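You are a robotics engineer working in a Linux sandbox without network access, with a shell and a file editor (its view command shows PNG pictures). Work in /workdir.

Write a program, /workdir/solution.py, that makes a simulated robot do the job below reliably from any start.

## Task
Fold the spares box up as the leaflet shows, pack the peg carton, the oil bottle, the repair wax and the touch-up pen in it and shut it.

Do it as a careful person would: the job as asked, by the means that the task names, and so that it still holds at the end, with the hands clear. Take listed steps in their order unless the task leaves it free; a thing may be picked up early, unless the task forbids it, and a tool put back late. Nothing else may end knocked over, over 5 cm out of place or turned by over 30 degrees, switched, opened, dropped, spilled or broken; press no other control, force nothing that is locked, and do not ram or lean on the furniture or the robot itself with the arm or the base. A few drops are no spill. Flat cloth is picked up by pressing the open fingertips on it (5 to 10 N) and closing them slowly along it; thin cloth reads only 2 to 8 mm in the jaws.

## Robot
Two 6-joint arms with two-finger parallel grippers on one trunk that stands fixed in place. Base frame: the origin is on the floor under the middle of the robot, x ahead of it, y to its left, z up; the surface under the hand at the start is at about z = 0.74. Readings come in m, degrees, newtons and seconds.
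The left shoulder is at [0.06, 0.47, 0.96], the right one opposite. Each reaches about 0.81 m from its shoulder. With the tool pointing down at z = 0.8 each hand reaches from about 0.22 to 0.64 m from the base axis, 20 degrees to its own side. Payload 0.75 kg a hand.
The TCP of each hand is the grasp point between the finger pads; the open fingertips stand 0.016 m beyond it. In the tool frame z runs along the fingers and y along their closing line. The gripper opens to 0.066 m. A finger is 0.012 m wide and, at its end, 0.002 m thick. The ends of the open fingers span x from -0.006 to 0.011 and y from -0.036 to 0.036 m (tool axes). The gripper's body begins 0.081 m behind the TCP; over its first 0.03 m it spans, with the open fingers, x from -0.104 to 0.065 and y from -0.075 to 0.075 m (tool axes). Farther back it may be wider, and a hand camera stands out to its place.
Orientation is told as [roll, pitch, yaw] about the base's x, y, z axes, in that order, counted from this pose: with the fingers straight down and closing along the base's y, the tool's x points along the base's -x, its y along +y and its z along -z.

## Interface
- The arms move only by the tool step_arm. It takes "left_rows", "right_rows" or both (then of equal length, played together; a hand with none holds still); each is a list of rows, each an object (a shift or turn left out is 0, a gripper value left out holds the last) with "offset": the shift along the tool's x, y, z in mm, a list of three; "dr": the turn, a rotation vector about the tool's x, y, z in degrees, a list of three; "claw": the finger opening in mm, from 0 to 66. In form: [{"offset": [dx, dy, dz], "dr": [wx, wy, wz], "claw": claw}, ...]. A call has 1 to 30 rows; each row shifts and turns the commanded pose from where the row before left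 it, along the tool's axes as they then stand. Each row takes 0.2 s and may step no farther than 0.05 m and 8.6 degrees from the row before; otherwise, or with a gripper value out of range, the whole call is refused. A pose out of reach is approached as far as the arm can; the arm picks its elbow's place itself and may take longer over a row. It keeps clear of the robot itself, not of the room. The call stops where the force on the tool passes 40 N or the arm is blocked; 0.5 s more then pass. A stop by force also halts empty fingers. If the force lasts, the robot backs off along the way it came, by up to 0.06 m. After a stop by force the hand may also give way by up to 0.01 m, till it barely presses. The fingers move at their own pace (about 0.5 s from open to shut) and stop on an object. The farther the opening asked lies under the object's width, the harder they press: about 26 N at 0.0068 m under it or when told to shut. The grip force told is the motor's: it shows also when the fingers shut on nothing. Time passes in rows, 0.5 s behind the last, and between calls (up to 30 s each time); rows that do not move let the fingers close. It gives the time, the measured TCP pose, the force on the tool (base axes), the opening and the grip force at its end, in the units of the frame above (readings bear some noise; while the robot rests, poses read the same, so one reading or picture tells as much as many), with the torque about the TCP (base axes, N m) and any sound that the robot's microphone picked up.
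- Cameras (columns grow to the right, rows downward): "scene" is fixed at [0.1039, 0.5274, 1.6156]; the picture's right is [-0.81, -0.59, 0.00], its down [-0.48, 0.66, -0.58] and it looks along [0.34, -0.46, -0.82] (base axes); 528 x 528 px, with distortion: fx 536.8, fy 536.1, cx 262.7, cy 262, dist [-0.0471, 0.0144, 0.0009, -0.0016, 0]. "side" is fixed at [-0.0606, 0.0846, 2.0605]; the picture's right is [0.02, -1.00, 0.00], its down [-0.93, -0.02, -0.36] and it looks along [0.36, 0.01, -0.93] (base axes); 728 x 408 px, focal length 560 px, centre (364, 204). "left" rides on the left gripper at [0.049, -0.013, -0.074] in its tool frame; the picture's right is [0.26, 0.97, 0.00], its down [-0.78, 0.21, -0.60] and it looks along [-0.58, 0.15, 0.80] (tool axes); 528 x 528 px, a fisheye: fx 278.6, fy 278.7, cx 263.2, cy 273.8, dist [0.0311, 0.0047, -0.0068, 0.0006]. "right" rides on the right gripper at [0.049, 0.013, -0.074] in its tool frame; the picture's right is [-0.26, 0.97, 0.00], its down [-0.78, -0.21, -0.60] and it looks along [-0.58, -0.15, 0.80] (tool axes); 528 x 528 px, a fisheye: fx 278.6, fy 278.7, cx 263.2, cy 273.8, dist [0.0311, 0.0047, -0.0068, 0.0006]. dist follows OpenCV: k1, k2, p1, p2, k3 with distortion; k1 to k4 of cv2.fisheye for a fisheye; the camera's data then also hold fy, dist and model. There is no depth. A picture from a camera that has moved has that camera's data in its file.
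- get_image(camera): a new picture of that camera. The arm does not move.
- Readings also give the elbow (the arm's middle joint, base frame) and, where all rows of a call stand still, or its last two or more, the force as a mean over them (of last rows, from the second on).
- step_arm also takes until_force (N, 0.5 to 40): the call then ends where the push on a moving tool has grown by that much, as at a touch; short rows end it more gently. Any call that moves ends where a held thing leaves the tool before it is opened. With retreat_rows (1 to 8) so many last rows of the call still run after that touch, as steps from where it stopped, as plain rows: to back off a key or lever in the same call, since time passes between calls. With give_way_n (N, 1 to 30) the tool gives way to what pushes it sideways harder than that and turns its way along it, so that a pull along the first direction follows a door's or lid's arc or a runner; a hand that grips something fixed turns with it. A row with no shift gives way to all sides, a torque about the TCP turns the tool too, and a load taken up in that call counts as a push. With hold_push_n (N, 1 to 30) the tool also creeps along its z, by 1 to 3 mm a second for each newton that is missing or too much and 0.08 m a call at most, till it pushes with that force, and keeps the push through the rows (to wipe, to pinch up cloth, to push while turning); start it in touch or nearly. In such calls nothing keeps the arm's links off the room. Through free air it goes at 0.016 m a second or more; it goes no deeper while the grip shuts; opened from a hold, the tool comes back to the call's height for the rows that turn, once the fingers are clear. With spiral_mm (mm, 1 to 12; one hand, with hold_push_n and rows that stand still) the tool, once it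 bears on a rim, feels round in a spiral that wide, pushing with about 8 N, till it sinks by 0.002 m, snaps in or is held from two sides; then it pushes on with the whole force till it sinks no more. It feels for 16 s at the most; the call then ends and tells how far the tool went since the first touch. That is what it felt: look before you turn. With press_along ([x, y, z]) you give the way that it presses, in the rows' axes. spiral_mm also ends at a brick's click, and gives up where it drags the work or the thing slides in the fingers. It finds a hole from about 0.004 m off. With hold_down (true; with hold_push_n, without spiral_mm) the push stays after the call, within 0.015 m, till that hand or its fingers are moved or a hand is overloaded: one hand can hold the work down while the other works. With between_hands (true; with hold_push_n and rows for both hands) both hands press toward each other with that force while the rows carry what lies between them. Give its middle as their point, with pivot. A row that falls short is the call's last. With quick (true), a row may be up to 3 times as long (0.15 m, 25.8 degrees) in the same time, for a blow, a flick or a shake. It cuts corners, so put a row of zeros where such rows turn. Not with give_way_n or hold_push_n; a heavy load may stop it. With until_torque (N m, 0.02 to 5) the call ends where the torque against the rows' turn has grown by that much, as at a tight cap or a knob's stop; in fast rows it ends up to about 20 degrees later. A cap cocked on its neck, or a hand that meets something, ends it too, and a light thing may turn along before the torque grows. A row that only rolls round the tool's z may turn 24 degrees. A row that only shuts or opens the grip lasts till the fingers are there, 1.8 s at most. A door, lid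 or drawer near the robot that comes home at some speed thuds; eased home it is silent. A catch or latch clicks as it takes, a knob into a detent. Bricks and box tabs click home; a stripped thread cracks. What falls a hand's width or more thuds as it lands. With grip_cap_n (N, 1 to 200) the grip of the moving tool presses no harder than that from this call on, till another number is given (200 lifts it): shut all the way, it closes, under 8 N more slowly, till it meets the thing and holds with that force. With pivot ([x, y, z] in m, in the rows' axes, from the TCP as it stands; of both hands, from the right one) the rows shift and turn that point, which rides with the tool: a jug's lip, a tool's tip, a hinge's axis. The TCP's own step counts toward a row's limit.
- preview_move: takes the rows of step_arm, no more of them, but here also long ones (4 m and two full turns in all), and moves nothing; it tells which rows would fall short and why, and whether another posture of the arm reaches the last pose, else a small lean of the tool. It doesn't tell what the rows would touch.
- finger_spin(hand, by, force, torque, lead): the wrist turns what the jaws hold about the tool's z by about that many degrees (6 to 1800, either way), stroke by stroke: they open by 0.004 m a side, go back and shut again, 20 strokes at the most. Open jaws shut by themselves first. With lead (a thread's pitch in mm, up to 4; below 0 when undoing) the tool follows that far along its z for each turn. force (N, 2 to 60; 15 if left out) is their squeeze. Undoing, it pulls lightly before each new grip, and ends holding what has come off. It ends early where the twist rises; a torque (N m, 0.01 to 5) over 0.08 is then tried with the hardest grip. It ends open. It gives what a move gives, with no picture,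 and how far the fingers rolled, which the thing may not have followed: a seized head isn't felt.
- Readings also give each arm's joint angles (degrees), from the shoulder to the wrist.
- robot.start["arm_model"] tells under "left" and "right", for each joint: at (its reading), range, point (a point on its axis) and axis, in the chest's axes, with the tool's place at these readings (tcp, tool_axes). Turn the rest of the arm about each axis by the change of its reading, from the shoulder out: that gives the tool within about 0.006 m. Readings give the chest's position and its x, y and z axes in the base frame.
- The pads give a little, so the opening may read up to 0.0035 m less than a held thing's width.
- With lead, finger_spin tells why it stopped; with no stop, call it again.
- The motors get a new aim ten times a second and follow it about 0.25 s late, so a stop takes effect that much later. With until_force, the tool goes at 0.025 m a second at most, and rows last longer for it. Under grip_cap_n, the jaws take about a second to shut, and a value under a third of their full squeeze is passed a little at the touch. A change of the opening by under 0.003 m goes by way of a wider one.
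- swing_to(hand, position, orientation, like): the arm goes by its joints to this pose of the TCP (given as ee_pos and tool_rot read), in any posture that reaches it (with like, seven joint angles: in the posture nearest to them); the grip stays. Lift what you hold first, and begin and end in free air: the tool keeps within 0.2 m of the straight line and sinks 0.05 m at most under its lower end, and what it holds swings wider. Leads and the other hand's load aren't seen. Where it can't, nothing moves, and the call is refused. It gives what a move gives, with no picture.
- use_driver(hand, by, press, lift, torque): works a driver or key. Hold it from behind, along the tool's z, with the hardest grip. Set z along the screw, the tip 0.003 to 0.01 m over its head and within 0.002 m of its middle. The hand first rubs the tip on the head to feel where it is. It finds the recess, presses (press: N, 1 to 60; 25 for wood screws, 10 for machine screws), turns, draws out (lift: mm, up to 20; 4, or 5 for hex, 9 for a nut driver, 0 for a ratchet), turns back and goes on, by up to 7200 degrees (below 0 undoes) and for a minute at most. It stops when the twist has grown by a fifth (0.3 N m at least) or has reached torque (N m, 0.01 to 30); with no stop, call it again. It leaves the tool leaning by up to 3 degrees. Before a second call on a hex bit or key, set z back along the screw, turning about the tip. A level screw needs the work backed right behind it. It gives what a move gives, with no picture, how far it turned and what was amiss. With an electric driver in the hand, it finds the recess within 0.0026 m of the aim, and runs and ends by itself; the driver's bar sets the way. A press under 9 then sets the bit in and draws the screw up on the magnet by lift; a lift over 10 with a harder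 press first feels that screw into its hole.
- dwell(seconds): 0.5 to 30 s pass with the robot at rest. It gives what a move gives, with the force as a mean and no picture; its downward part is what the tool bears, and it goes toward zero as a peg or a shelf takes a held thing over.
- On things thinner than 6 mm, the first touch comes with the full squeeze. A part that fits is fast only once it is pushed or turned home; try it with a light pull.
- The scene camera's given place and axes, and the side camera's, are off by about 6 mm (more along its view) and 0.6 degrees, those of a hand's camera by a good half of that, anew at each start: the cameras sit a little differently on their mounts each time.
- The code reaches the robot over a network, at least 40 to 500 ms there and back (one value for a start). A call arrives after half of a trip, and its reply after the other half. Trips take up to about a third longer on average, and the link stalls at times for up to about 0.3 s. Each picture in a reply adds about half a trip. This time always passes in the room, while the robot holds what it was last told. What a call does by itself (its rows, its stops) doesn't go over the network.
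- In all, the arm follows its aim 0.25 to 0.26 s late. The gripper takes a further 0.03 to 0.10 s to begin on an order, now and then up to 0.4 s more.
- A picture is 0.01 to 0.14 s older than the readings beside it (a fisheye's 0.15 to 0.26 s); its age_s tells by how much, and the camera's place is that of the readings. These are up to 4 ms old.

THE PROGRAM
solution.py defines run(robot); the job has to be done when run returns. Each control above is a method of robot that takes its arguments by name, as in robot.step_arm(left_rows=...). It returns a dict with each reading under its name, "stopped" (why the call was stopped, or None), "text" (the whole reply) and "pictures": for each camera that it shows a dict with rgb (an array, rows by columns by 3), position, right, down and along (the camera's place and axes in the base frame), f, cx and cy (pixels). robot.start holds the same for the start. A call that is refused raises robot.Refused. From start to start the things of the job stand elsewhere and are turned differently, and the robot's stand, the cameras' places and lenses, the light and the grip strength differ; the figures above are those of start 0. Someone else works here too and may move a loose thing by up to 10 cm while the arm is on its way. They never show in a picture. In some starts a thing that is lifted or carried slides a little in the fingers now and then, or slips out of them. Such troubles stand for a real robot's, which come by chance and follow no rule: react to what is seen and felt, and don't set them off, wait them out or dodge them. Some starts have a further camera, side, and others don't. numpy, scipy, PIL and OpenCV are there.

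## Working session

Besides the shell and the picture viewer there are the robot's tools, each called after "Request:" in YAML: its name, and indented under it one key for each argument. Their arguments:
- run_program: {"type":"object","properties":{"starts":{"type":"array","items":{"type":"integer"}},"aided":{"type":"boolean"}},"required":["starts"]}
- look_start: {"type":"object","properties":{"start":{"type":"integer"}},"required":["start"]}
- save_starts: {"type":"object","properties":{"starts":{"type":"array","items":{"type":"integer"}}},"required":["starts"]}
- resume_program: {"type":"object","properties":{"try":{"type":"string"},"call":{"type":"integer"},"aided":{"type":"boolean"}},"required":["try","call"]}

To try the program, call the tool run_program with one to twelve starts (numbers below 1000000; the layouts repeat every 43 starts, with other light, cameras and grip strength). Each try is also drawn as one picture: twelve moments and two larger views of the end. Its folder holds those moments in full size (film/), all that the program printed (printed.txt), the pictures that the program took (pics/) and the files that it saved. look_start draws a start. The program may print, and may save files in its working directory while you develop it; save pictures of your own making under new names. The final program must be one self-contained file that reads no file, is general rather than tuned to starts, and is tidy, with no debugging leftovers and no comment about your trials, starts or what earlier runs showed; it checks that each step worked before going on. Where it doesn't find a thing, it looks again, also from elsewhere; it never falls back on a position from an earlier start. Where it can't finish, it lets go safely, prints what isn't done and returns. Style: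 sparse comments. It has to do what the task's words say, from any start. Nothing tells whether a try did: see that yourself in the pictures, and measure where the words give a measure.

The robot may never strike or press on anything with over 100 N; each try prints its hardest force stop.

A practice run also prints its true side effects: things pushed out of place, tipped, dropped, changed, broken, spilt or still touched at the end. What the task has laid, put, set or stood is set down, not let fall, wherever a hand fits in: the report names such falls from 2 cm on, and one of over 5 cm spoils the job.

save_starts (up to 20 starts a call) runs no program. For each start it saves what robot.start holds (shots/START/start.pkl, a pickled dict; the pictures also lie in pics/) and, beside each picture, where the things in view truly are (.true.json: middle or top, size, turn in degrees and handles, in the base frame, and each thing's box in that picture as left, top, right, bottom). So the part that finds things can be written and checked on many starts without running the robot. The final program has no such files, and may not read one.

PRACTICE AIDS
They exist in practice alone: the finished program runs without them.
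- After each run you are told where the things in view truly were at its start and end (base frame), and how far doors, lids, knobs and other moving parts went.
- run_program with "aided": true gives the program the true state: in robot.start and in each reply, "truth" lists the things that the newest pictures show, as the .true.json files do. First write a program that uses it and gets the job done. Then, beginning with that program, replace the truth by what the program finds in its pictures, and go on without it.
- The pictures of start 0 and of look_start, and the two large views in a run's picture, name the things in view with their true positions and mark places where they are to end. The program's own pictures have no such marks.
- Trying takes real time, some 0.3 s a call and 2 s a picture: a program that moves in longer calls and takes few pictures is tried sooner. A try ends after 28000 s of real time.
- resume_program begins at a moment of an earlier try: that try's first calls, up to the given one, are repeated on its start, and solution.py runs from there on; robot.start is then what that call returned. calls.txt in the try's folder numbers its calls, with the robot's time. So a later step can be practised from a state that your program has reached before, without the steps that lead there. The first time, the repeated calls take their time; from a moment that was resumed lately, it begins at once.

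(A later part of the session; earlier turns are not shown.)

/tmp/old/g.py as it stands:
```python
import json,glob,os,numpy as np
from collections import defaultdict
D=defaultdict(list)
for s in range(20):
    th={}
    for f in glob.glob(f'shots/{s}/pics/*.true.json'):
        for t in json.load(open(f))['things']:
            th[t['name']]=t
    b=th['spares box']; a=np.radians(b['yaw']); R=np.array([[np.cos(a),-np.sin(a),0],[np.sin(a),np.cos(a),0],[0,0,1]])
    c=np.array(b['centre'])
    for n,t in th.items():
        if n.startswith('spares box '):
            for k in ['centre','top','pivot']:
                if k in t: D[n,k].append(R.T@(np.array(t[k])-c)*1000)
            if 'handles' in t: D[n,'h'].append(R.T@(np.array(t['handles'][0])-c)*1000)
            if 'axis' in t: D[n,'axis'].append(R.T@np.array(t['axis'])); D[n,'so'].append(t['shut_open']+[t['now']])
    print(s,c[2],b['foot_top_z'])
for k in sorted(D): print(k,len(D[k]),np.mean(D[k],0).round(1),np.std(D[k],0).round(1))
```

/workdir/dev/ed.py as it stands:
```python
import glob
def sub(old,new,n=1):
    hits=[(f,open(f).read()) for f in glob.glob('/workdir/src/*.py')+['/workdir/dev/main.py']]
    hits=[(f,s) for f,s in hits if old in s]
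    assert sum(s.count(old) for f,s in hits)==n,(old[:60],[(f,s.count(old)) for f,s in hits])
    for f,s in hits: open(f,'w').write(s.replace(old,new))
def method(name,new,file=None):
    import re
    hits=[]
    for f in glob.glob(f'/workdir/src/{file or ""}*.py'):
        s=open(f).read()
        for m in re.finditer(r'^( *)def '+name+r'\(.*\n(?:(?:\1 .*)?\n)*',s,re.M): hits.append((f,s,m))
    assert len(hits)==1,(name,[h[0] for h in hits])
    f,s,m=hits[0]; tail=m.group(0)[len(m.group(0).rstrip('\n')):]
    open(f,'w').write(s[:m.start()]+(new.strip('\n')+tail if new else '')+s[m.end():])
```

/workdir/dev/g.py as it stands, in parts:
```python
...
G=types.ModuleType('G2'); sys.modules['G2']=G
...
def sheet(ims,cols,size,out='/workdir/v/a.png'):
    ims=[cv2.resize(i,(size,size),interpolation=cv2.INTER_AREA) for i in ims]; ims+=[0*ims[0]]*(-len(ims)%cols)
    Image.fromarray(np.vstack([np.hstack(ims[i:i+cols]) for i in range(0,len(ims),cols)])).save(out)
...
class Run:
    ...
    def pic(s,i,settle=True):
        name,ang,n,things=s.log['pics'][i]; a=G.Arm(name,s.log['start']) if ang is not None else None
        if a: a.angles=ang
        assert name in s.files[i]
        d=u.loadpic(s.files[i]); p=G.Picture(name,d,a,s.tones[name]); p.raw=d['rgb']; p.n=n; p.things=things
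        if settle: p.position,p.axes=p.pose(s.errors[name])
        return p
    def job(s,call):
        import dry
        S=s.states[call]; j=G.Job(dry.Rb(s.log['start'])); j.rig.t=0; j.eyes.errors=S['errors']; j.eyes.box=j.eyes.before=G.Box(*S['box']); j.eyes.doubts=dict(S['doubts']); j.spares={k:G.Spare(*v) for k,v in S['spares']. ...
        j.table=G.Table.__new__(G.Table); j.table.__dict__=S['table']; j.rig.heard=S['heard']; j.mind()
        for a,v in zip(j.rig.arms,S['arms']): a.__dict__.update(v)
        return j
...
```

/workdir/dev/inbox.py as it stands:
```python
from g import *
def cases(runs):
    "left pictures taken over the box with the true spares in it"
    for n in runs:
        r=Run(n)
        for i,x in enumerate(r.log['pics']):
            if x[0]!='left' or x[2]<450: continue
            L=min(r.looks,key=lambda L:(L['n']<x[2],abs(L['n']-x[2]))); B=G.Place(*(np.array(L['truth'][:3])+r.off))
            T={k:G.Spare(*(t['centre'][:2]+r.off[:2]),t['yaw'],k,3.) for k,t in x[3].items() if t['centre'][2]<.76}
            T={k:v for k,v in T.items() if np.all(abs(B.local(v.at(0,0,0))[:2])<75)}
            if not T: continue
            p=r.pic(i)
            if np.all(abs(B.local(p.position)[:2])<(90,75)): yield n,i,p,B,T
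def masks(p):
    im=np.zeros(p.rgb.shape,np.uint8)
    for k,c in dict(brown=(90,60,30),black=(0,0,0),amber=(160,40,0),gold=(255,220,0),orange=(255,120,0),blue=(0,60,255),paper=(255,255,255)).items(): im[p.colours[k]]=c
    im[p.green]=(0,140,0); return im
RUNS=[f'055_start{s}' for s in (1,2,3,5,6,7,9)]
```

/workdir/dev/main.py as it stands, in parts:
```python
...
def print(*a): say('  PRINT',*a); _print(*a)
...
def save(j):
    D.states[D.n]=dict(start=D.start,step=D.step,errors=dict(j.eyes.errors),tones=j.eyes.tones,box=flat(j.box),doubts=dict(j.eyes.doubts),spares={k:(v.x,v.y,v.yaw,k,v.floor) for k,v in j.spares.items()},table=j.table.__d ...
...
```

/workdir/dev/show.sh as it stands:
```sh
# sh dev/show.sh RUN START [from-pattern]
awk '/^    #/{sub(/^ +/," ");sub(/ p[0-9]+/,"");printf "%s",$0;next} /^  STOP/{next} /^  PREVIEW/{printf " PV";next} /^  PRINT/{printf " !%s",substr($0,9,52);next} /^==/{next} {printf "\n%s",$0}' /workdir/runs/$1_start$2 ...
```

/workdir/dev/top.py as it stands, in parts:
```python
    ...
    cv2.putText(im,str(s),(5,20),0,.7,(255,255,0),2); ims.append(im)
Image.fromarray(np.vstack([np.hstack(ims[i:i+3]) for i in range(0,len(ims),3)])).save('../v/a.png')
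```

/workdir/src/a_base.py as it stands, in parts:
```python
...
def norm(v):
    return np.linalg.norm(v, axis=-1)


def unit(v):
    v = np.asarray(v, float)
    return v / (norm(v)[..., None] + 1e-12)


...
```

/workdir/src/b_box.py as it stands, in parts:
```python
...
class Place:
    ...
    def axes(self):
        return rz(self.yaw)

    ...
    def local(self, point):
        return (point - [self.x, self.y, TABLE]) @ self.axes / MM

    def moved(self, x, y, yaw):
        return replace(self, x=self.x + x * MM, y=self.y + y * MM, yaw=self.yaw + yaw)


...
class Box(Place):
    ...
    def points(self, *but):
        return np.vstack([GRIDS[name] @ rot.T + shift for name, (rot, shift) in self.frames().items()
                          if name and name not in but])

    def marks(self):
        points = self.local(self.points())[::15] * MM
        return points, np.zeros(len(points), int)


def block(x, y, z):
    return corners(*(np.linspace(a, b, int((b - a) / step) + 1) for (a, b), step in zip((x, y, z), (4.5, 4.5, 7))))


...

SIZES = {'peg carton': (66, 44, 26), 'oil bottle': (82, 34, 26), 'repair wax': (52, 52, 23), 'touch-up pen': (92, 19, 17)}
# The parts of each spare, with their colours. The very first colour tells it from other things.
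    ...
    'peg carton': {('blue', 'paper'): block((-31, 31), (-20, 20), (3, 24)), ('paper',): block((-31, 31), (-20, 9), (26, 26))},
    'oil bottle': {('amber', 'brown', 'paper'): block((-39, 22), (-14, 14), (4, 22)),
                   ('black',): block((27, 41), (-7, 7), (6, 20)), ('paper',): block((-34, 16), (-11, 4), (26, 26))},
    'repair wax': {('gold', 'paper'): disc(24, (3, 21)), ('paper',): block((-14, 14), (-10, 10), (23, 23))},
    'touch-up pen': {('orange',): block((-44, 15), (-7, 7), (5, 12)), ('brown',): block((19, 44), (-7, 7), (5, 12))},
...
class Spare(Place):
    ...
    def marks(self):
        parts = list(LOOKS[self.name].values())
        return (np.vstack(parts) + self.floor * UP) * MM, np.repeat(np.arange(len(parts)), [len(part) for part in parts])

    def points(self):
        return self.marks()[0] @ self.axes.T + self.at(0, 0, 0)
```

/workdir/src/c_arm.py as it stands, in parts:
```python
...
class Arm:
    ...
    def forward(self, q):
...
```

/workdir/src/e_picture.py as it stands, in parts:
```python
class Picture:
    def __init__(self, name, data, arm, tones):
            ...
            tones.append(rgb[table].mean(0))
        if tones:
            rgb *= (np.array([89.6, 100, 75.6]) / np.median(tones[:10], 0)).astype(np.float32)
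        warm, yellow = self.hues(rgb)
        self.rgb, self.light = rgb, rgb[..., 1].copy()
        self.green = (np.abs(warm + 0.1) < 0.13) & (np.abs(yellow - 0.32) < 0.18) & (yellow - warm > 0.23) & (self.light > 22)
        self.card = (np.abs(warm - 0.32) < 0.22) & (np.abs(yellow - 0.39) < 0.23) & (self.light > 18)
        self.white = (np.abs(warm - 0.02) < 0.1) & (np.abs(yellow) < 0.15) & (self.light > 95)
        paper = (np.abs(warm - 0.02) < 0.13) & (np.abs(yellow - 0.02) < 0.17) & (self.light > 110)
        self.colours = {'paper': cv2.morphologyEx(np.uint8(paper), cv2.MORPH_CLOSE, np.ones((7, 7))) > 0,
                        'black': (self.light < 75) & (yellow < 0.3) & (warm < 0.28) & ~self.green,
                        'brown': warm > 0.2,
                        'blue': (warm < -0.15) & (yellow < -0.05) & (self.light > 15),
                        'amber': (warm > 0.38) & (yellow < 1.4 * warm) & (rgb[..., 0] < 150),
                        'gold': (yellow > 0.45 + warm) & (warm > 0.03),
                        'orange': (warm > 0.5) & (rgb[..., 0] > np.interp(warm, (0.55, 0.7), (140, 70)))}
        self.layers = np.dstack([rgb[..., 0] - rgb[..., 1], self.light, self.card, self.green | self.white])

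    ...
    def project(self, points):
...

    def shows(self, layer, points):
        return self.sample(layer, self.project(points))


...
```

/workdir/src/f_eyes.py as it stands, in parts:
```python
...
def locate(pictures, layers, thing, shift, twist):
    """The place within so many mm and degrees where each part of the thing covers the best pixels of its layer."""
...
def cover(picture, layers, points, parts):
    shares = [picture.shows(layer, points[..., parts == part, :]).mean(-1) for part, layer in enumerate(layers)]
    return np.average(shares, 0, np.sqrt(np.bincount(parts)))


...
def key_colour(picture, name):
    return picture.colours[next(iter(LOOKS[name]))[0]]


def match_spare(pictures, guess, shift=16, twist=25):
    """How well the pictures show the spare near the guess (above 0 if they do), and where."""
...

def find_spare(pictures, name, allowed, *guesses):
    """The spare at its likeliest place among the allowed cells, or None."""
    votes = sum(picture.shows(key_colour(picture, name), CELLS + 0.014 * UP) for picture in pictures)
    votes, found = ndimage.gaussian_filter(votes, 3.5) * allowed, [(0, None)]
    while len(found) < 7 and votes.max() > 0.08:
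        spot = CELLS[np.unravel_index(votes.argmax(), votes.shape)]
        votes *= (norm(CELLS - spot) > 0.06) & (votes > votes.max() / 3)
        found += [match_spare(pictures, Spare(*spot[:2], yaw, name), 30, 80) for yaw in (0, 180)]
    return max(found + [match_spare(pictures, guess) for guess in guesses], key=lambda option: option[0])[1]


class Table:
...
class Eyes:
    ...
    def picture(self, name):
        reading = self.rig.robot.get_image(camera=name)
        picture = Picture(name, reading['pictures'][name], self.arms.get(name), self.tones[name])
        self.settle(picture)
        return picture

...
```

View /workdir/v/a.png

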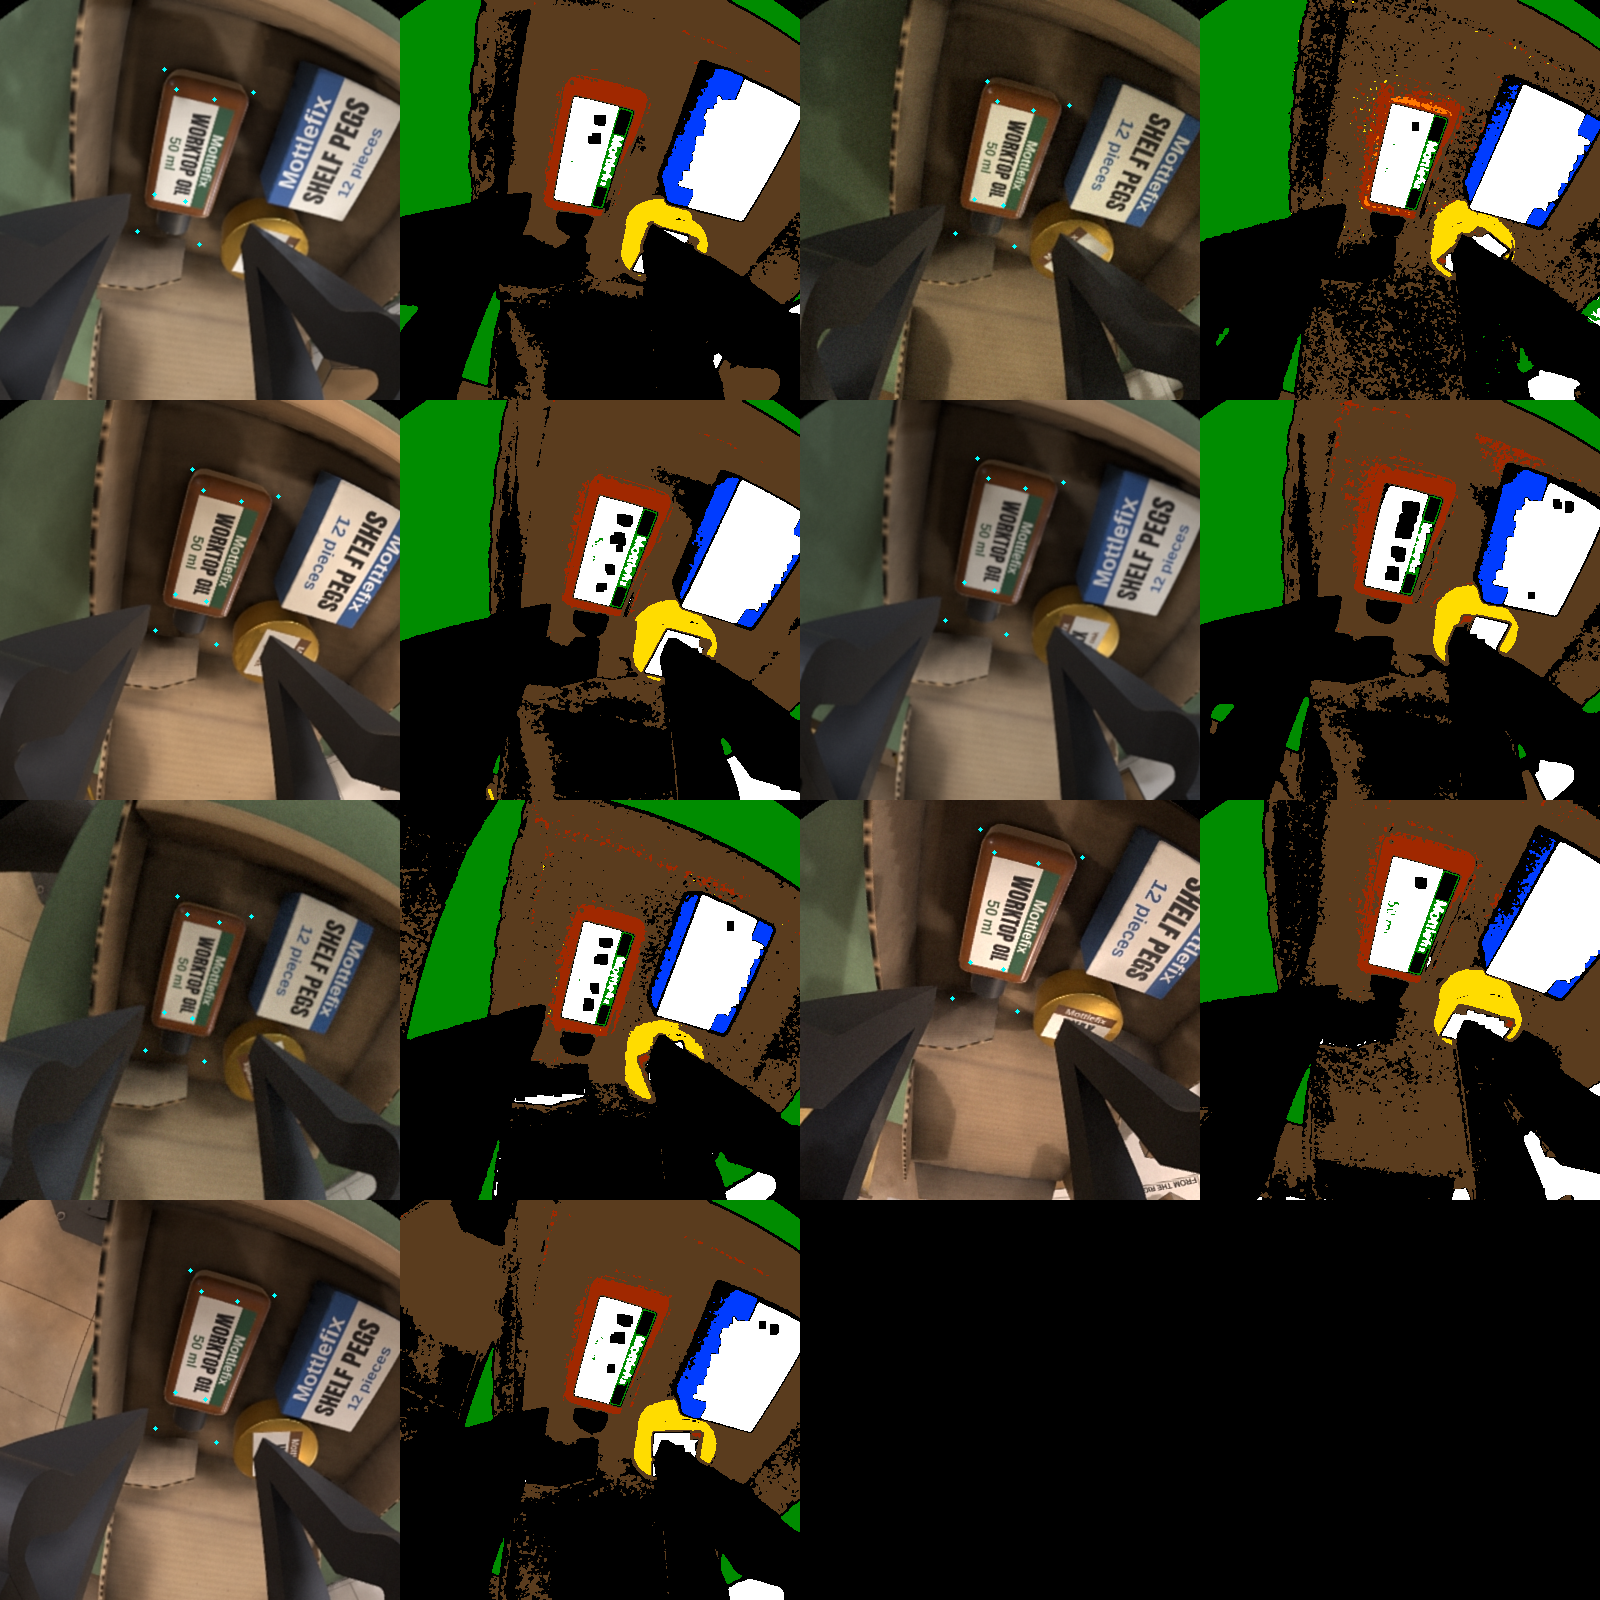

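```bash
cd /workdir/dev; export OMP_NUM_THREADS=1 OPENBLAS_NUM_THREADS=1
sh show.sh 055 10 | sed -n 9,16p;  awk '/^bring/{c++} c>=1&&c<=3' ../runs/055_start10/trace.txt | cut -c1-170 | grep -v "w66.0.*w66.0"
cat > /tmp/x.py <<'E'
from g import *
r=Run('055_start10'); ks=sorted(r.states); 
k=ks[ks.index(680)-1]; j=r.job(k)
P=[r.pic(i) for i,x in enumerate(r.log['pics']) if k<x[2]<680][:5]
print([p.name for p in P])
for g in (j.spares['oil bottle'],G.Spare(.451,.302,131,'oil bottle')):
    print(G.match_spare(P,g),[round(G.match_spare([p],g,0)[0],2) for p in P])
sheet([p.raw for p in P[:1]+P[4:]]+[P[1].raw],3,500)
E
python3 - < /tmp/x.py
```

```text
ease_side -1 #212 t333 B352,-145,-13 d0.0,-1.2,0.1 a0.74 fs9/10? ns11/12?
fold_side 1 #231 t376 B352,-145,-13 d0.5,-1.0,0.0 a0.73 fs86/85? ffe-7/-7 fbe-8/-7
fold_side -1 !fold_side: the hands have no room side by side #238 t381 B352,-145,-13 d0.5,-0.6,0.0 a0.73
bring 398,-140,0 #249 t396 B399,-140,0 d0.0,-1.4,0.7 a0.78 fs86/85?
fold_side -1 #268 t447 B402,-136,1 d0.1,-0.8,-0.1 a0.78 ns85/84? nfe-1/-0 nbe-1/-0
fold_ear -1 -1 #287 t476 B402,-135,1 d-0.2,-1.4,-0.0 a0.77 ns77/76? nbe82/80
fold_ear -1 1 #306 t505 B403,-135,1 d-0.2,-0.7,-0.0 a0.78 ns71/69? nfe86/88
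fold_ear 1 -1 #325 t535 B403,-135,1 d0.1,-1.1,0.0 a0.80 fs78/77? fbe79/81
bring 398,-140,0
#81 t128 L1,141,34 aim1,140,36 w0.0 F1,-1,1|R-10,-149,129 aim-10,-150,125 w65.9 F0,-1,1|B357,-189,-20,0 
#82 t130 L3,141,5 aim0,141,6 w0.0 F5,-6,7|R-10,-148,129 aim-10,-149,125 w65.9 F-1,-1,1|B357,-190,-20,0 
#84 t133 L3,141,5 aim0,141,6 w0.0 F5,-5,8|R0,-211,33 aim0,-215,33 w0.0 F1,0,-1|B357,-190,-20,0 
#85 t135 L3,141,5 aim0,141,6 w0.0 F4,-7,6|R-4,-214,1 aim0,-215,3 w0.0 F1,0,-1|B357,-190,-20,0 
#86 t138 L-1,145,4 aim-3,141,6 w0.0 F0,-2,8|R102,-195,0 aim103,-198,3 w0.0 F-1,0,-1|B359,-135,-17,0 
#87 t140 L-1,146,5 aim-3,141,6 w0.0 F-2,0,6|R103,-196,0 aim103,-198,3 w0.0 F1,0,0|B359,-135,-17,0 
#88 t141 L-1,146,5 aim-3,141,6 w0.0 F-1,2,5|R104,-198,0 aim103,-198,3 w0.0 F2,0,-1|B359,-135,-17,0 
#89 t142 L-1,146,5 aim-3,141,6 w0.0 F1,2,6|R104,-198,0 aim103,-198,3 w0.0 F1,1,-1|B359,-135,-17,0 
#90 t144 L0,146,74 aim-1,146,75 w0.0 F2,-1,0|R104,-198,0 aim103,-198,3 w0.0 F1,1,0|B359,-135,-17,0 
#91 t146 L0,145,75 aim-1,145,75 w0.0 F2,-1,0|R103,-196,76 aim104,-199,75 w0.0 F0,0,0|B359,-134,-17,0 
#93 t149 L0,145,75 aim-1,145,75 w0.0 F2,0,1|R75,-140,128 aim74,-140,125 w65.9 F-2,0,-1|B359,-134,-17,0 
#95 t151 L-15,147,123 aim-15,146,125 w65.9 F-1,1,-1|R75,-140,128 aim74,-140,125 w65.9 F-2,0,0|B359,-134,-17,0 
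bring 398,-140,0
#100 t155 L1,141,35 aim0,138,36 w0.0 F0,0,0|R75,-140,128 aim74,-140,125 w65.9 F-1,0,0|B359,-134,-17,0 
#101 t157 L0,140,5 aim-1,139,6 w0.0 F3,-3,7|R75,-139,128 aim74,-139,125 w65.9 F-1,-1,0|B359,-135,-17,0 
#103 t160 L0,140,5 aim-1,139,6 w0.0 F3,-3,7|R1,-213,33 aim2,-216,33 w0.0 F-1,0,-2|B359,-135,-17,0 
#104 t162 L0,141,5 aim-1,139,6 w0.0 F2,-4,6|R-2,-215,1 aim2,-216,3 w0.0 F0,0,0|B359,-135,-17,0 
#105 t166 L-6,133,5 aim11,148,6 w0.0 F-3,4,5|R107,-193,1 aim105,-194,3 w0.0 F2,0,-1|B348,-140,-15,0 
#106 t167 L-5,133,5 aim11,148,6 w0.0 F-2,2,3|R107,-193,1 aim105,-194,3 w0.0 F1,1,0|B348,-140,-15,0 
#107 t168 L-7,132,5 aim6,148,6 w0.0 F-3,0,5|R106,-192,1 aim107,-193,3 w0.0 F1,0,-1|B350,-140,-16,0 
#108 t169 L-4,134,5 aim2,142,6 w0.0 F-3,0,5|R102,-199,1 aim102,-199,3 w0.0 F1,0,0|B356,-135,-16,0 
#109 t171 L-5,135,70 aim-4,134,75 w0.0 F3,-2,0|R102,-199,1 aim102,-199,3 w0.0 F0,1,-1|B356,-135,-16,0 
#110 t174 L-5,135,70 aim-4,134,75 w0.0 F3,-2,-1|R102,-196,76 aim102,-199,75 w0.0 F1,0,0|B356,-135,-16,0 
#112 t176 L-5,135,70 aim-4,134,75 w0.0 F2,-2,0|R74,-138,127 aim74,-140,125 w65.9 F0,1,0|B356,-135,-16,0 
#114 t178 L-12,149,123 aim-10,148,125 w65.9 F1,-2,0|R74,-138,127 aim74,-140,125 w65.9 F-2,-1,0|B356,-135,-16,0 
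bring 398,-140,0
#119 t182 L0,141,34 aim0,140,36 w0.0 F-2,2,0|R74,-138,127 aim74,-140,125 w65.9 F-1,1,0|B356,-135,-16,0 
#120 t184 L0,140,5 aim0,140,6 w0.0 F1,-2,7|R74,-138,127 aim74,-140,125 w65.9 F-1,0,0|B356,-135,-16,0 
#122 t187 L0,140,5 aim0,140,6 w0.0 F2,-3,6|R-2,-213,33 aim0,-216,33 w0.0 F0,0,-2|B356,-135,-16,0 
#123 t189 L0,140,5 aim0,140,6 w0.0 F1,-2,4|R-4,-215,1 aim0,-216,3 w0.0 F0,-1,-1|B356,-135,-16,0 
#124 t193 L-3,138,5 aim-3,135,6 w0.0 F-2,4,3|R93,-206,0 aim91,-207,3 w0.0 F2,0,-1|B365,-131,-15,0 
#125 t195 L-2,141,73 aim-3,138,75 w0.0 F3,-2,0|R93,-206,0 aim91,-207,3 w0.0 F1,0,-1|B365,-131,-15,0 
#126 t197 L-2,141,73 aim-3,138,75 w0.0 F-1,0,-1|R93,-202,76 aim93,-206,75 w0.0 F0,0,0|B365,-131,-15,0 
#128 t200 L-2,141,73 aim-3,138,75 w0.0 F0,-1,0|R65,-146,128 aim64,-147,125 w65.9 F0,0,0|B365,-131,-15,0 
#130 t202 L-17,143,125 aim-15,142,125 w65.9 F-1,1,0|R65,-146,128 aim64,-147,125 w65.9 F-1,-2,1|B365,-131,-15,0 
['left', 'scene', 'side', 'right', 'left']
(np.float64(0.14598825571352253), Spare(x=np.float64(0.5360000000000004), y=np.float64(0.08450000000000063), yaw=np.float64(152.2004132231405), name='oil bottle', floor=0.0)) [0, 0, 0, 0, np.float64(0.15)]
(np.float64(0.14155343766363032), Spare(x=np.float64(0.451), y=np.float64(0.302), yaw=np.float64(132.18801652892563), name='oil bottle', floor=0.0)) [0, 0, 0, np.float64(0.14), 0]
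```

View /workdir/v/a.png

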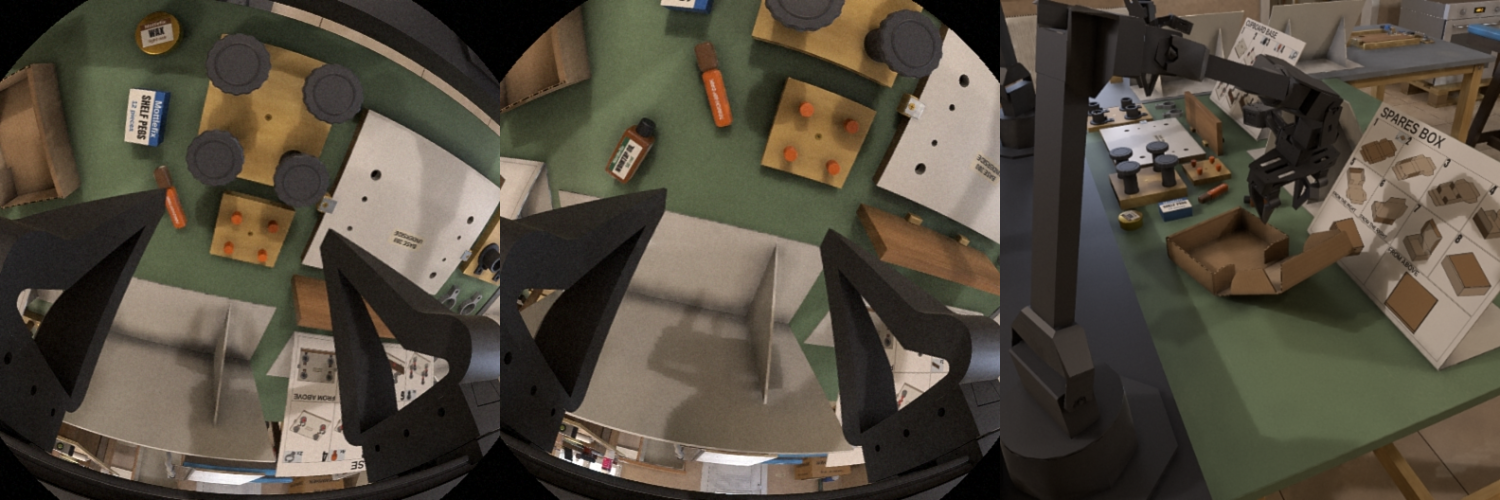

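```bash
cd /workdir/dev; export OMP_NUM_THREADS=1 OPENBLAS_NUM_THREADS=1
cat > /tmp/x.py <<'E'
from inbox import *
best={}
for n,i,p,B,T in cases(RUNS[:3]+RUNS[5:]):
    for k,s in T.items():
        d=np.linalg.norm((p.position-s.at(0,0,0))[:2]); uv=p.project(s.points())
        if uv[:,1].max()<260 and uv[:,1].min()>5: best.setdefault(k,[]).append((d,i,p,s))
ims=[]
for k,v in best.items():
    for d,i,p,s in sorted(v,key=lambda x:x[0])[:2]:
        X,Y=np.meshgrid(np.arange(-55,55,.2),np.arange(32,-32,-.2)); P=np.stack([X,Y,0*X+G.SIZES[k][2]+3],-1)*1e-3@s.axes.T+s.at(0,0,0)
        im=np.clip(p.shows(p.raw,P)*1.3,0,255).astype(np.uint8).copy(); im[10::50,::2]=(0,255,255); im[::2,25::50]=(0,255,255); im[160]=im[:,275]=(255,0,255)
        cv2.putText(im,str(s.local(p.position).round()),(5,20),0,.6,(255,255,0),2); ims.append(im)
Image.fromarray(np.vstack([np.hstack(ims[i:i+2]) for i in range(0,8,2)])).save('../v/a.png')
E
python3 - < /tmp/x.py
```

```text
(no output)
```

View /workdir/v/a.png

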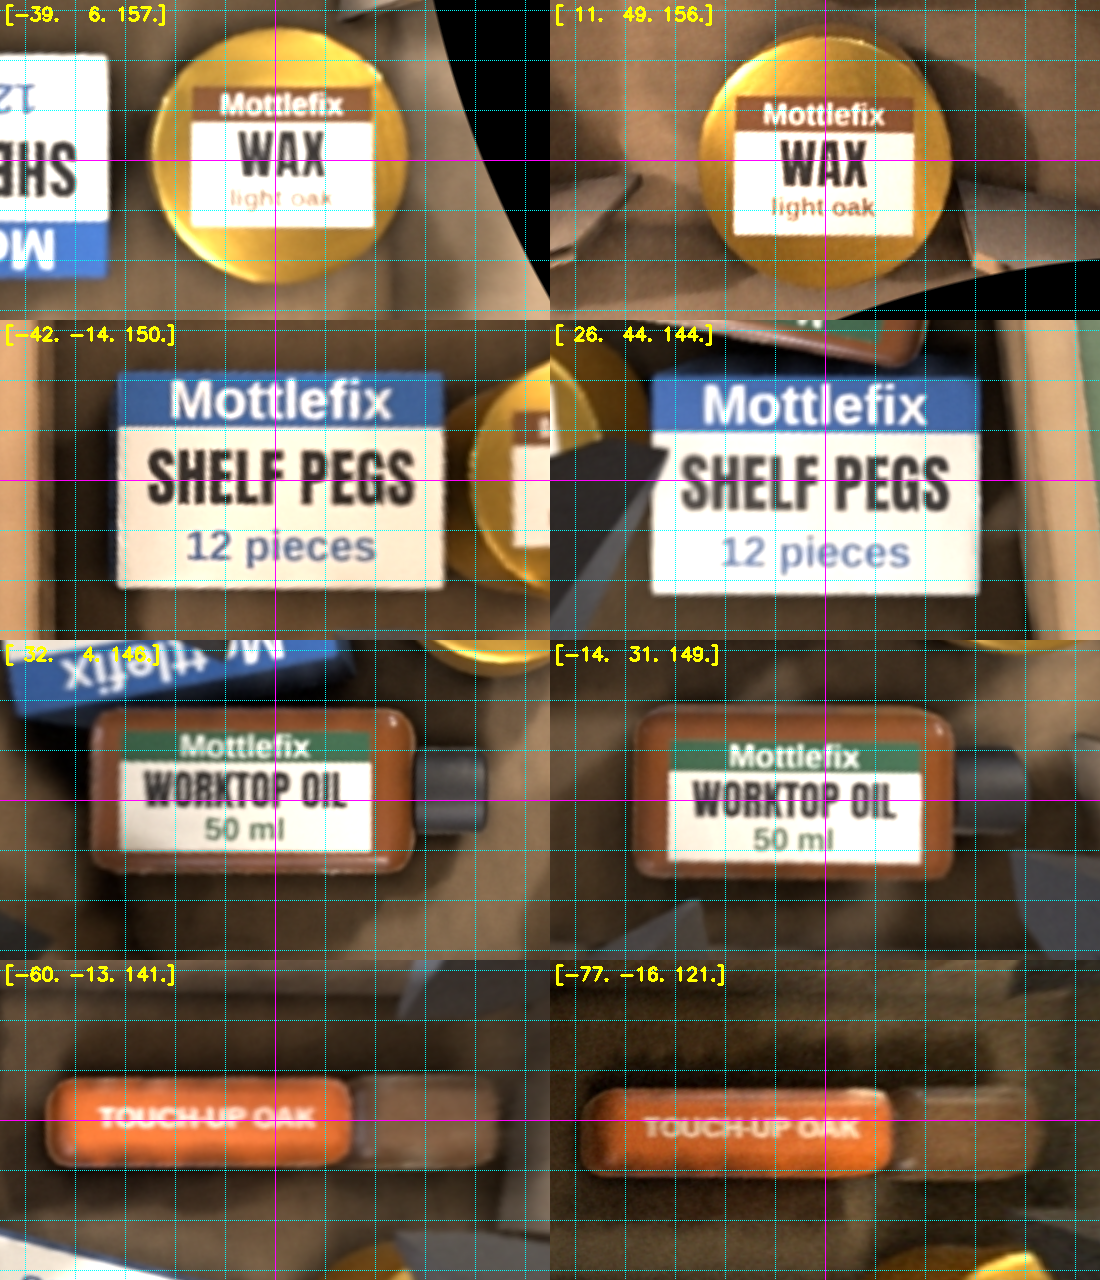

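```bash
cd /workdir/dev; export OMP_NUM_THREADS=1 OPENBLAS_NUM_THREADS=1
cat > bench.py <<'E'
# close looks at spares: python3 bench.py RUN...
from g import *
rng=np.random.default_rng(0); R={}
for n in sys.argv[1:]:
    r=Run(n)
    for i,x in enumerate(r.log['pics']):
        if x[0]!='left' or x[2]<62 or any(L['pic']-3==i for L in r.looks): continue
        p=None; a=G.Arm('left',r.log['start']); tip=a.forward(x[1]+r.errors['left'][6:])[0]
        for k,t in x[3].items():
            if np.linalg.norm(tip[:2]-t['centre'][:2])>.025 or t['centre'][2]>.758 or t['tilt']>3: continue
            p=p or r.pic(i); fl=3.*(t['foot_top_z'][0]>.7415); s=G.Spare(*(t['centre'][:2]+r.off[:2]),t['yaw'],k,fl)
            w,f=G.match_spare([p],s.moved(*rng.normal(0,5,3)))
            R.setdefault((k,fl),[]).append([*s.local(f.at(0,0,0))[:2],0 if 'wax' in k else f.yaw-s.yaw,100*w])
for k,v in sorted(R.items()): v=np.array(v); print(k,len(v),'mean',v.mean(0),'sd',v.std(0),'max',abs(v[:,:3]).max(0),'min',v[:,3].min().round())
E
python3 bench.py 055_start{1,2,3,5,6,7,9,10}
cat > /tmp/x.py <<'E'
from ed import sub, method
sub("""    'oil bottle': {('amber', 'brown', 'paper'): block((-39, 22), (-14, 14), (4, 22)),
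                   ('black',): block((27, 41), (-7, 7), (6, 20)), ('paper',): block((-34, 16), (-11, 4), (26, 26))},""",
"""    'oil bottle': {('amber', 'paper'): block((-39, 24), (-15, 15), (4, 22)),
                   ('black',): block((28, 40), (-7, 7), (6, 20)), ('paper',): block((-32, 17), (-11, 5), (26, 26))},""")
sub("('paper',): block((-14, 14), (-10, 10), (23, 23))","('paper',): block((-7, 7), (-7, 7), (23, 23))")
sub("""        paper = (np.abs(warm - 0.02) < 0.13) & (np.abs(yellow - 0.02) < 0.17) & (self.light > 110)
        self.colours = {'paper': cv2.morphologyEx(np.uint8(paper), cv2.MORPH_CLOSE, np.ones((7, 7))) > 0,
""","""        self.colours = {'paper': (np.abs(warm - 0.02) < 0.13) & (np.abs(yellow - 0.02) < 0.17) & (self.light > 110),
""")
method('match_spare','''
def spare_layers(picture, spare):
    """For each part of the spare, how well each pixel suits it. Print and stripes count as what surrounds them."""
    size = 2 * int(0.005 * picture.focal[0] / norm(picture.position - spare.at(0, 0, 20))) + 3
    masks = [np.any([picture.colours[colour] for colour in colours], 0) for colours in LOOKS[spare.name]]
    return [np.where(cv2.morphologyEx(np.uint8(mask), cv2.MORPH_CLOSE, np.ones((size, size))),
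                     0.8 + 0.2 * key_colour(picture, spare.name), -1.0 * picture.green) for mask in masks]


def match_spare(pictures, guess, shift=16, twist=25):
    """How well the pictures from above show the spare near the guess (above 0 if they do), and where."""
    pictures = [picture for picture in pictures if unit(picture.position - guess.at(0, 0, 0))[2] > 0.6]
    layers = [spare_layers(picture, guess) for picture in pictures]
    spare = locate(pictures, layers, guess, shift, twist)
    points, parts = spare.points(), spare.marks()[1]
    return sum(max(cover(p, own, points, parts) - 0.5 + 8 * min(p.shows(key_colour(p, spare.name), points).mean() - 0.06, 0), 0)
               for p, own in zip(pictures, layers)), spare
''')
E
python3 - < /tmp/x.py;python3 bench.py 055_start{1,2,3,5,6,7,9,10}
```

```text
('oil bottle', 0.0) 7 mean [ 0.3 -0.7 -0.2 12.9] sd [1.7 1.7 1.2 1.8] max [3.3 3.8 1.7] min 10.0
('oil bottle', 3.0) 19 mean [ 4.2 -5.5 -2.8 14.2] sd [ 4.3  8.4 12.4  2.6] max [13.3 28.  33.5] min 10.0
('peg carton', 0.0) 12 mean [-0.6  1.6 -0.4 28.8] sd [1.5 1.3 0.6 1.2] max [3.7 4.9 1.2] min 27.0
('peg carton', 3.0) 8 mean [-0.2  0.8 -0.4 25.2] sd [1.9 1.2 0.8 2.7] max [2.5 2.3 1.5] min 20.0
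('repair wax', 0.0) 8 mean [-0.2  0.2  0.  21.5] sd [1.4 2.5 0.  6.7] max [2.8 5.2 0. ] min 4.0
('repair wax', 3.0) 8 mean [ 0.4  0.3  0.  25. ] sd [1.7 1.  0.  2.4] max [3.  1.8 0. ] min 20.0
('touch-up pen', 0.0) 9 mean [ 0.2 -0.6 -0.1 28.6] sd [2.1 1.3 0.7 3.4] max [5.2 2.7 1.3] min 22.0
('touch-up pen', 3.0) 8 mean [ 2.1 -0.4 -1.  23.8] sd [4.2 1.4 1.4 7.9] max [11.3  2.7  3.7] min 7.0
('oil bottle', 0.0) 7 mean [ 0.3 -0.9 -0.8 23.7] sd [2.3 1.7 0.6 2.2] max [3.9 3.7 1.7] min 20.0
('oil bottle', 3.0) 19 mean [ 3.6  0.3 -0.4 28.3] sd [1.8 0.8 0.7 2. ] max [6.1 1.8 1.7] min 24.0
('peg carton', 0.0) 12 mean [-0.2  1.4 -0.8 33. ] sd [1.6 1.2 0.6 0.7] max [3.7 4.3 1.4] min 32.0
('peg carton', 3.0) 8 mean [-0.6  0.8 -0.5 31.4] sd [2.5 1.1 0.8 0.9] max [4.7 1.9 1.8] min 29.0
('repair wax', 0.0) 8 mean [-0.1  0.3  0.  36.3] sd [1.2 2.4 0.  0.4] max [2.8 5.4 0. ] min 35.0
('repair wax', 3.0) 8 mean [ 0.3 -0.2  0.  36.1] sd [1.5 0.9 0.  0.2] max [3.  1.7 0. ] min 36.0
('touch-up pen', 0.0) 9 mean [-0.4 -0.7  0.2 35.8] sd [1.9 1.3 0.6 3. ] max [4.2 2.7 1.2] min 31.0
('touch-up pen', 3.0) 8 mean [ 1.9 -0.4  0.3 30.3] sd [3.2 1.3 1.2 8.7] max [7.2 2.4 2.6] min 10.0
```

```bash
cd /workdir/dev; export OMP_NUM_THREADS=1 OPENBLAS_NUM_THREADS=1
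cat > bench2.py <<'E'
# survey / search of spares: true score / best false score
from g import *
ms=G.match_spare; F=[]
def m(*a): F.append(ms(*a)); return F[-1]
G.match_spare=m
for n in sys.argv[1:]:
    r=Run(n); ks=sorted(r.states); j=r.job(ks[0]); X=r.log['pics']; sets=[]
    sets.append(([i for i,x in enumerate(X) if x[2]<=ks[0] and x[0]!='right'],G.norm(G.CELLS-j.box.at(0,280,0))<.32))
    k=[k for k in ks if r.states[k]['step']==6]
    if k and k[-1]!=ks[-1]: sets.append(([i for i,x in enumerate(X) if x[2]>k[-1]][:2+len(r.log['start']['pictures'])-1],j.table.free))
    out=[]
    for idx,al in sets:
        P=[r.pic(i) for i in idx]; out.append('|'); t0=time.time()
        for name in G.SIZES:
            F.clear(); s=G.find_spare(P,name,al); t=X[idx[-1]][3][name]; c=t['centre'][:2]+r.off[:2]
            ok=lambda s:np.hypot(s.x-c[0],s.y-c[1])<.009 and('wax' in name or abs((s.yaw-t['yaw']+180)%360-180)<10)
            out.append(name[:3]+'%d/%d'%tuple(100*max([w for w,f in F if ok(f)==b and (b or np.hypot(f.x-c[0],f.y-c[1])>.02)]+[0]) for b in(1,0))+('' if s and ok(s) else ' BAD'))
        out.append('%.0fs'%(time.time()-t0))
    print(n,*out,flush=True)
E
python3 bench2.py 055_start{1,2,3,5,6,7} & python3 bench2.py 055_start{9,10} 050_start{0,4,8,12,19} 048_start16; wait
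```

```text
055_start9 | peg231/0 oil32/0 rep242/0 tou0/0 BAD 15s | peg96/0 oil14/0 rep54/0 tou49/0 7s
055_start1 | peg317/0 oil131/0 rep259/0 tou282/0 21s | peg127/0 oil44/0 rep98/0 tou52/0 5s
055_start10 | peg208/0 oil78/0 rep156/0 tou192/4 18s | peg41/0 oil0/0 BAD rep44/0 tou61/0 4s
055_start2 | peg314/0 oil89/0 rep220/0 tou158/4 20s | peg60/0 oil5/0 rep56/0 tou32/0 6s
050_start0 | peg201/0 oil102/0 rep150/0 tou152/0 15s
055_start3 | peg230/0 oil90/0 rep197/0 tou125/0 19s | peg86/0 oil43/0 rep63/0 tou65/0 6s
050_start4 | peg211/0 oil117/0 rep215/0 tou163/0 19s
050_start8 | peg256/0 oil89/0 rep201/0 tou135/0 18s
055_start5 | peg202/0 oil93/0 rep122/0 tou82/0 16s | peg126/0 oil60/0 rep70/0 tou55/0 7s
055_start6 | peg291/0 oil52/0 rep154/0 tou111/0 14s | peg93/0 oil44/0 rep76/0 tou58/0 5s
050_start12 | peg250/0 oil51/0 rep244/0 tou106/4 21s | peg65/0 oil25/0 rep63/0 tou35/1 9s
055_start7 | peg228/0 oil110/0 rep219/0 tou101/0 17s | peg63/0 oil27/0 rep89/0 tou26/0 5s
050_start19 | peg231/0 oil121/0 rep249/0 tou206/3 19sTraceback (most recent call last):
  File "/workdir/dev/bench2.py", line 7, in <module>
    r=Run(n); ks=sorted(r.states); j=r.job(ks[0]); X=r.log['pics']; sets=[]
  File "/workdir/dev/g.py", line 47, in __init__
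    s.errors=next(iter(s.states.values()))['errors'] if s.states else s.looks[0]['errors']; s.off=next(iter(s.states.values()))['off'] if s.states else 0
                                                                      ~~~~~~~^^^
IndexError: list index out of range
```

```bash
cd /workdir/dev; export OMP_NUM_THREADS=1 OPENBLAS_NUM_THREADS=1
cat > /tmp/x.py <<'E'
from ed import sub, method
method('find_spare','''
def find_spare(pictures, name, allowed, *guesses):
    """The spare at its likeliest place among the allowed cells, or None."""
    votes = sum(p.shows(key_colour(p, name), CELLS + 0.014 * UP) * p.overlooks(CELLS) for p in pictures)
    votes, found = ndimage.gaussian_filter(votes, 3.5) * allowed, [(0.08, None)]
    while len(found) < 9 and votes.max() > 0.08:
        spot = CELLS[np.unravel_index(votes.argmax(), votes.shape)]
        votes *= (norm(CELLS - spot) > 0.06) & (votes > votes.max() / 4)
        found += [match_spare(pictures, Spare(*spot[:2], yaw, name), 30, 80) for yaw in (0, 180)]
    return max(found + [match_spare(pictures, guess) for guess in guesses if guess], key=lambda option: option[0])[1]
''')
sub("if unit(picture.position - guess.at(0, 0, 0))[2] > 0.6]","if picture.overlooks(guess.at(0, 0, 0))]")
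sub("""    def shows(self, layer, points):
""","""    def overlooks(self, points):
        return unit(self.position - points)[..., 2] > 0.6

    def shows(self, layer, points):
""")
E
python3 - < /tmp/x.py; python3 bench2.py 055_start{9,2} & python3 bench2.py 055_start{10,1}; wait
cat > /tmp/x.py <<'E'
from g import *
r=Run('055_start9'); X=r.log['pics']; idx=[i for i,x in enumerate(X) if x[2]<62 and x[0]=='left'][:3]; print(X[idx[-1]][3]['touch-up pen'],r.job(min(r.states)).box.at(0,280,0))
sheet([r.pic(i).raw for i in idx],3,450)
E
python3 - < /tmp/x.py
```

```text
055_start9 | peg231/0 oil32/0 rep242/0 tou0/0 BAD 17s | peg96/0 oil14/0 rep54/0 tou49/0 9s
055_start10 | peg209/0 oil78/0 rep155/0 tou192/4 25s | peg40/0 oil17/0 rep44/0 tou60/0 7s
055_start2 | peg314/0 oil91/0 rep220/0 tou158/4 25s | peg60/0 oil6/0 BAD rep56/0 tou32/0 7s
055_start1 | peg317/0 oil131/0 rep259/0 tou282/0 25s | peg126/0 oil43/0 rep98/0 tou51/0 6s
{'name': 'touch-up pen', 'centre': [0.554, 0.05, 0.748], 'size': [0.092, 0.019, 0.017], 'yaw': 93.0, 'tilt': 0, 'foot_top_z': [0.74, 0.757]} [0.3 0.1 0.7]
```

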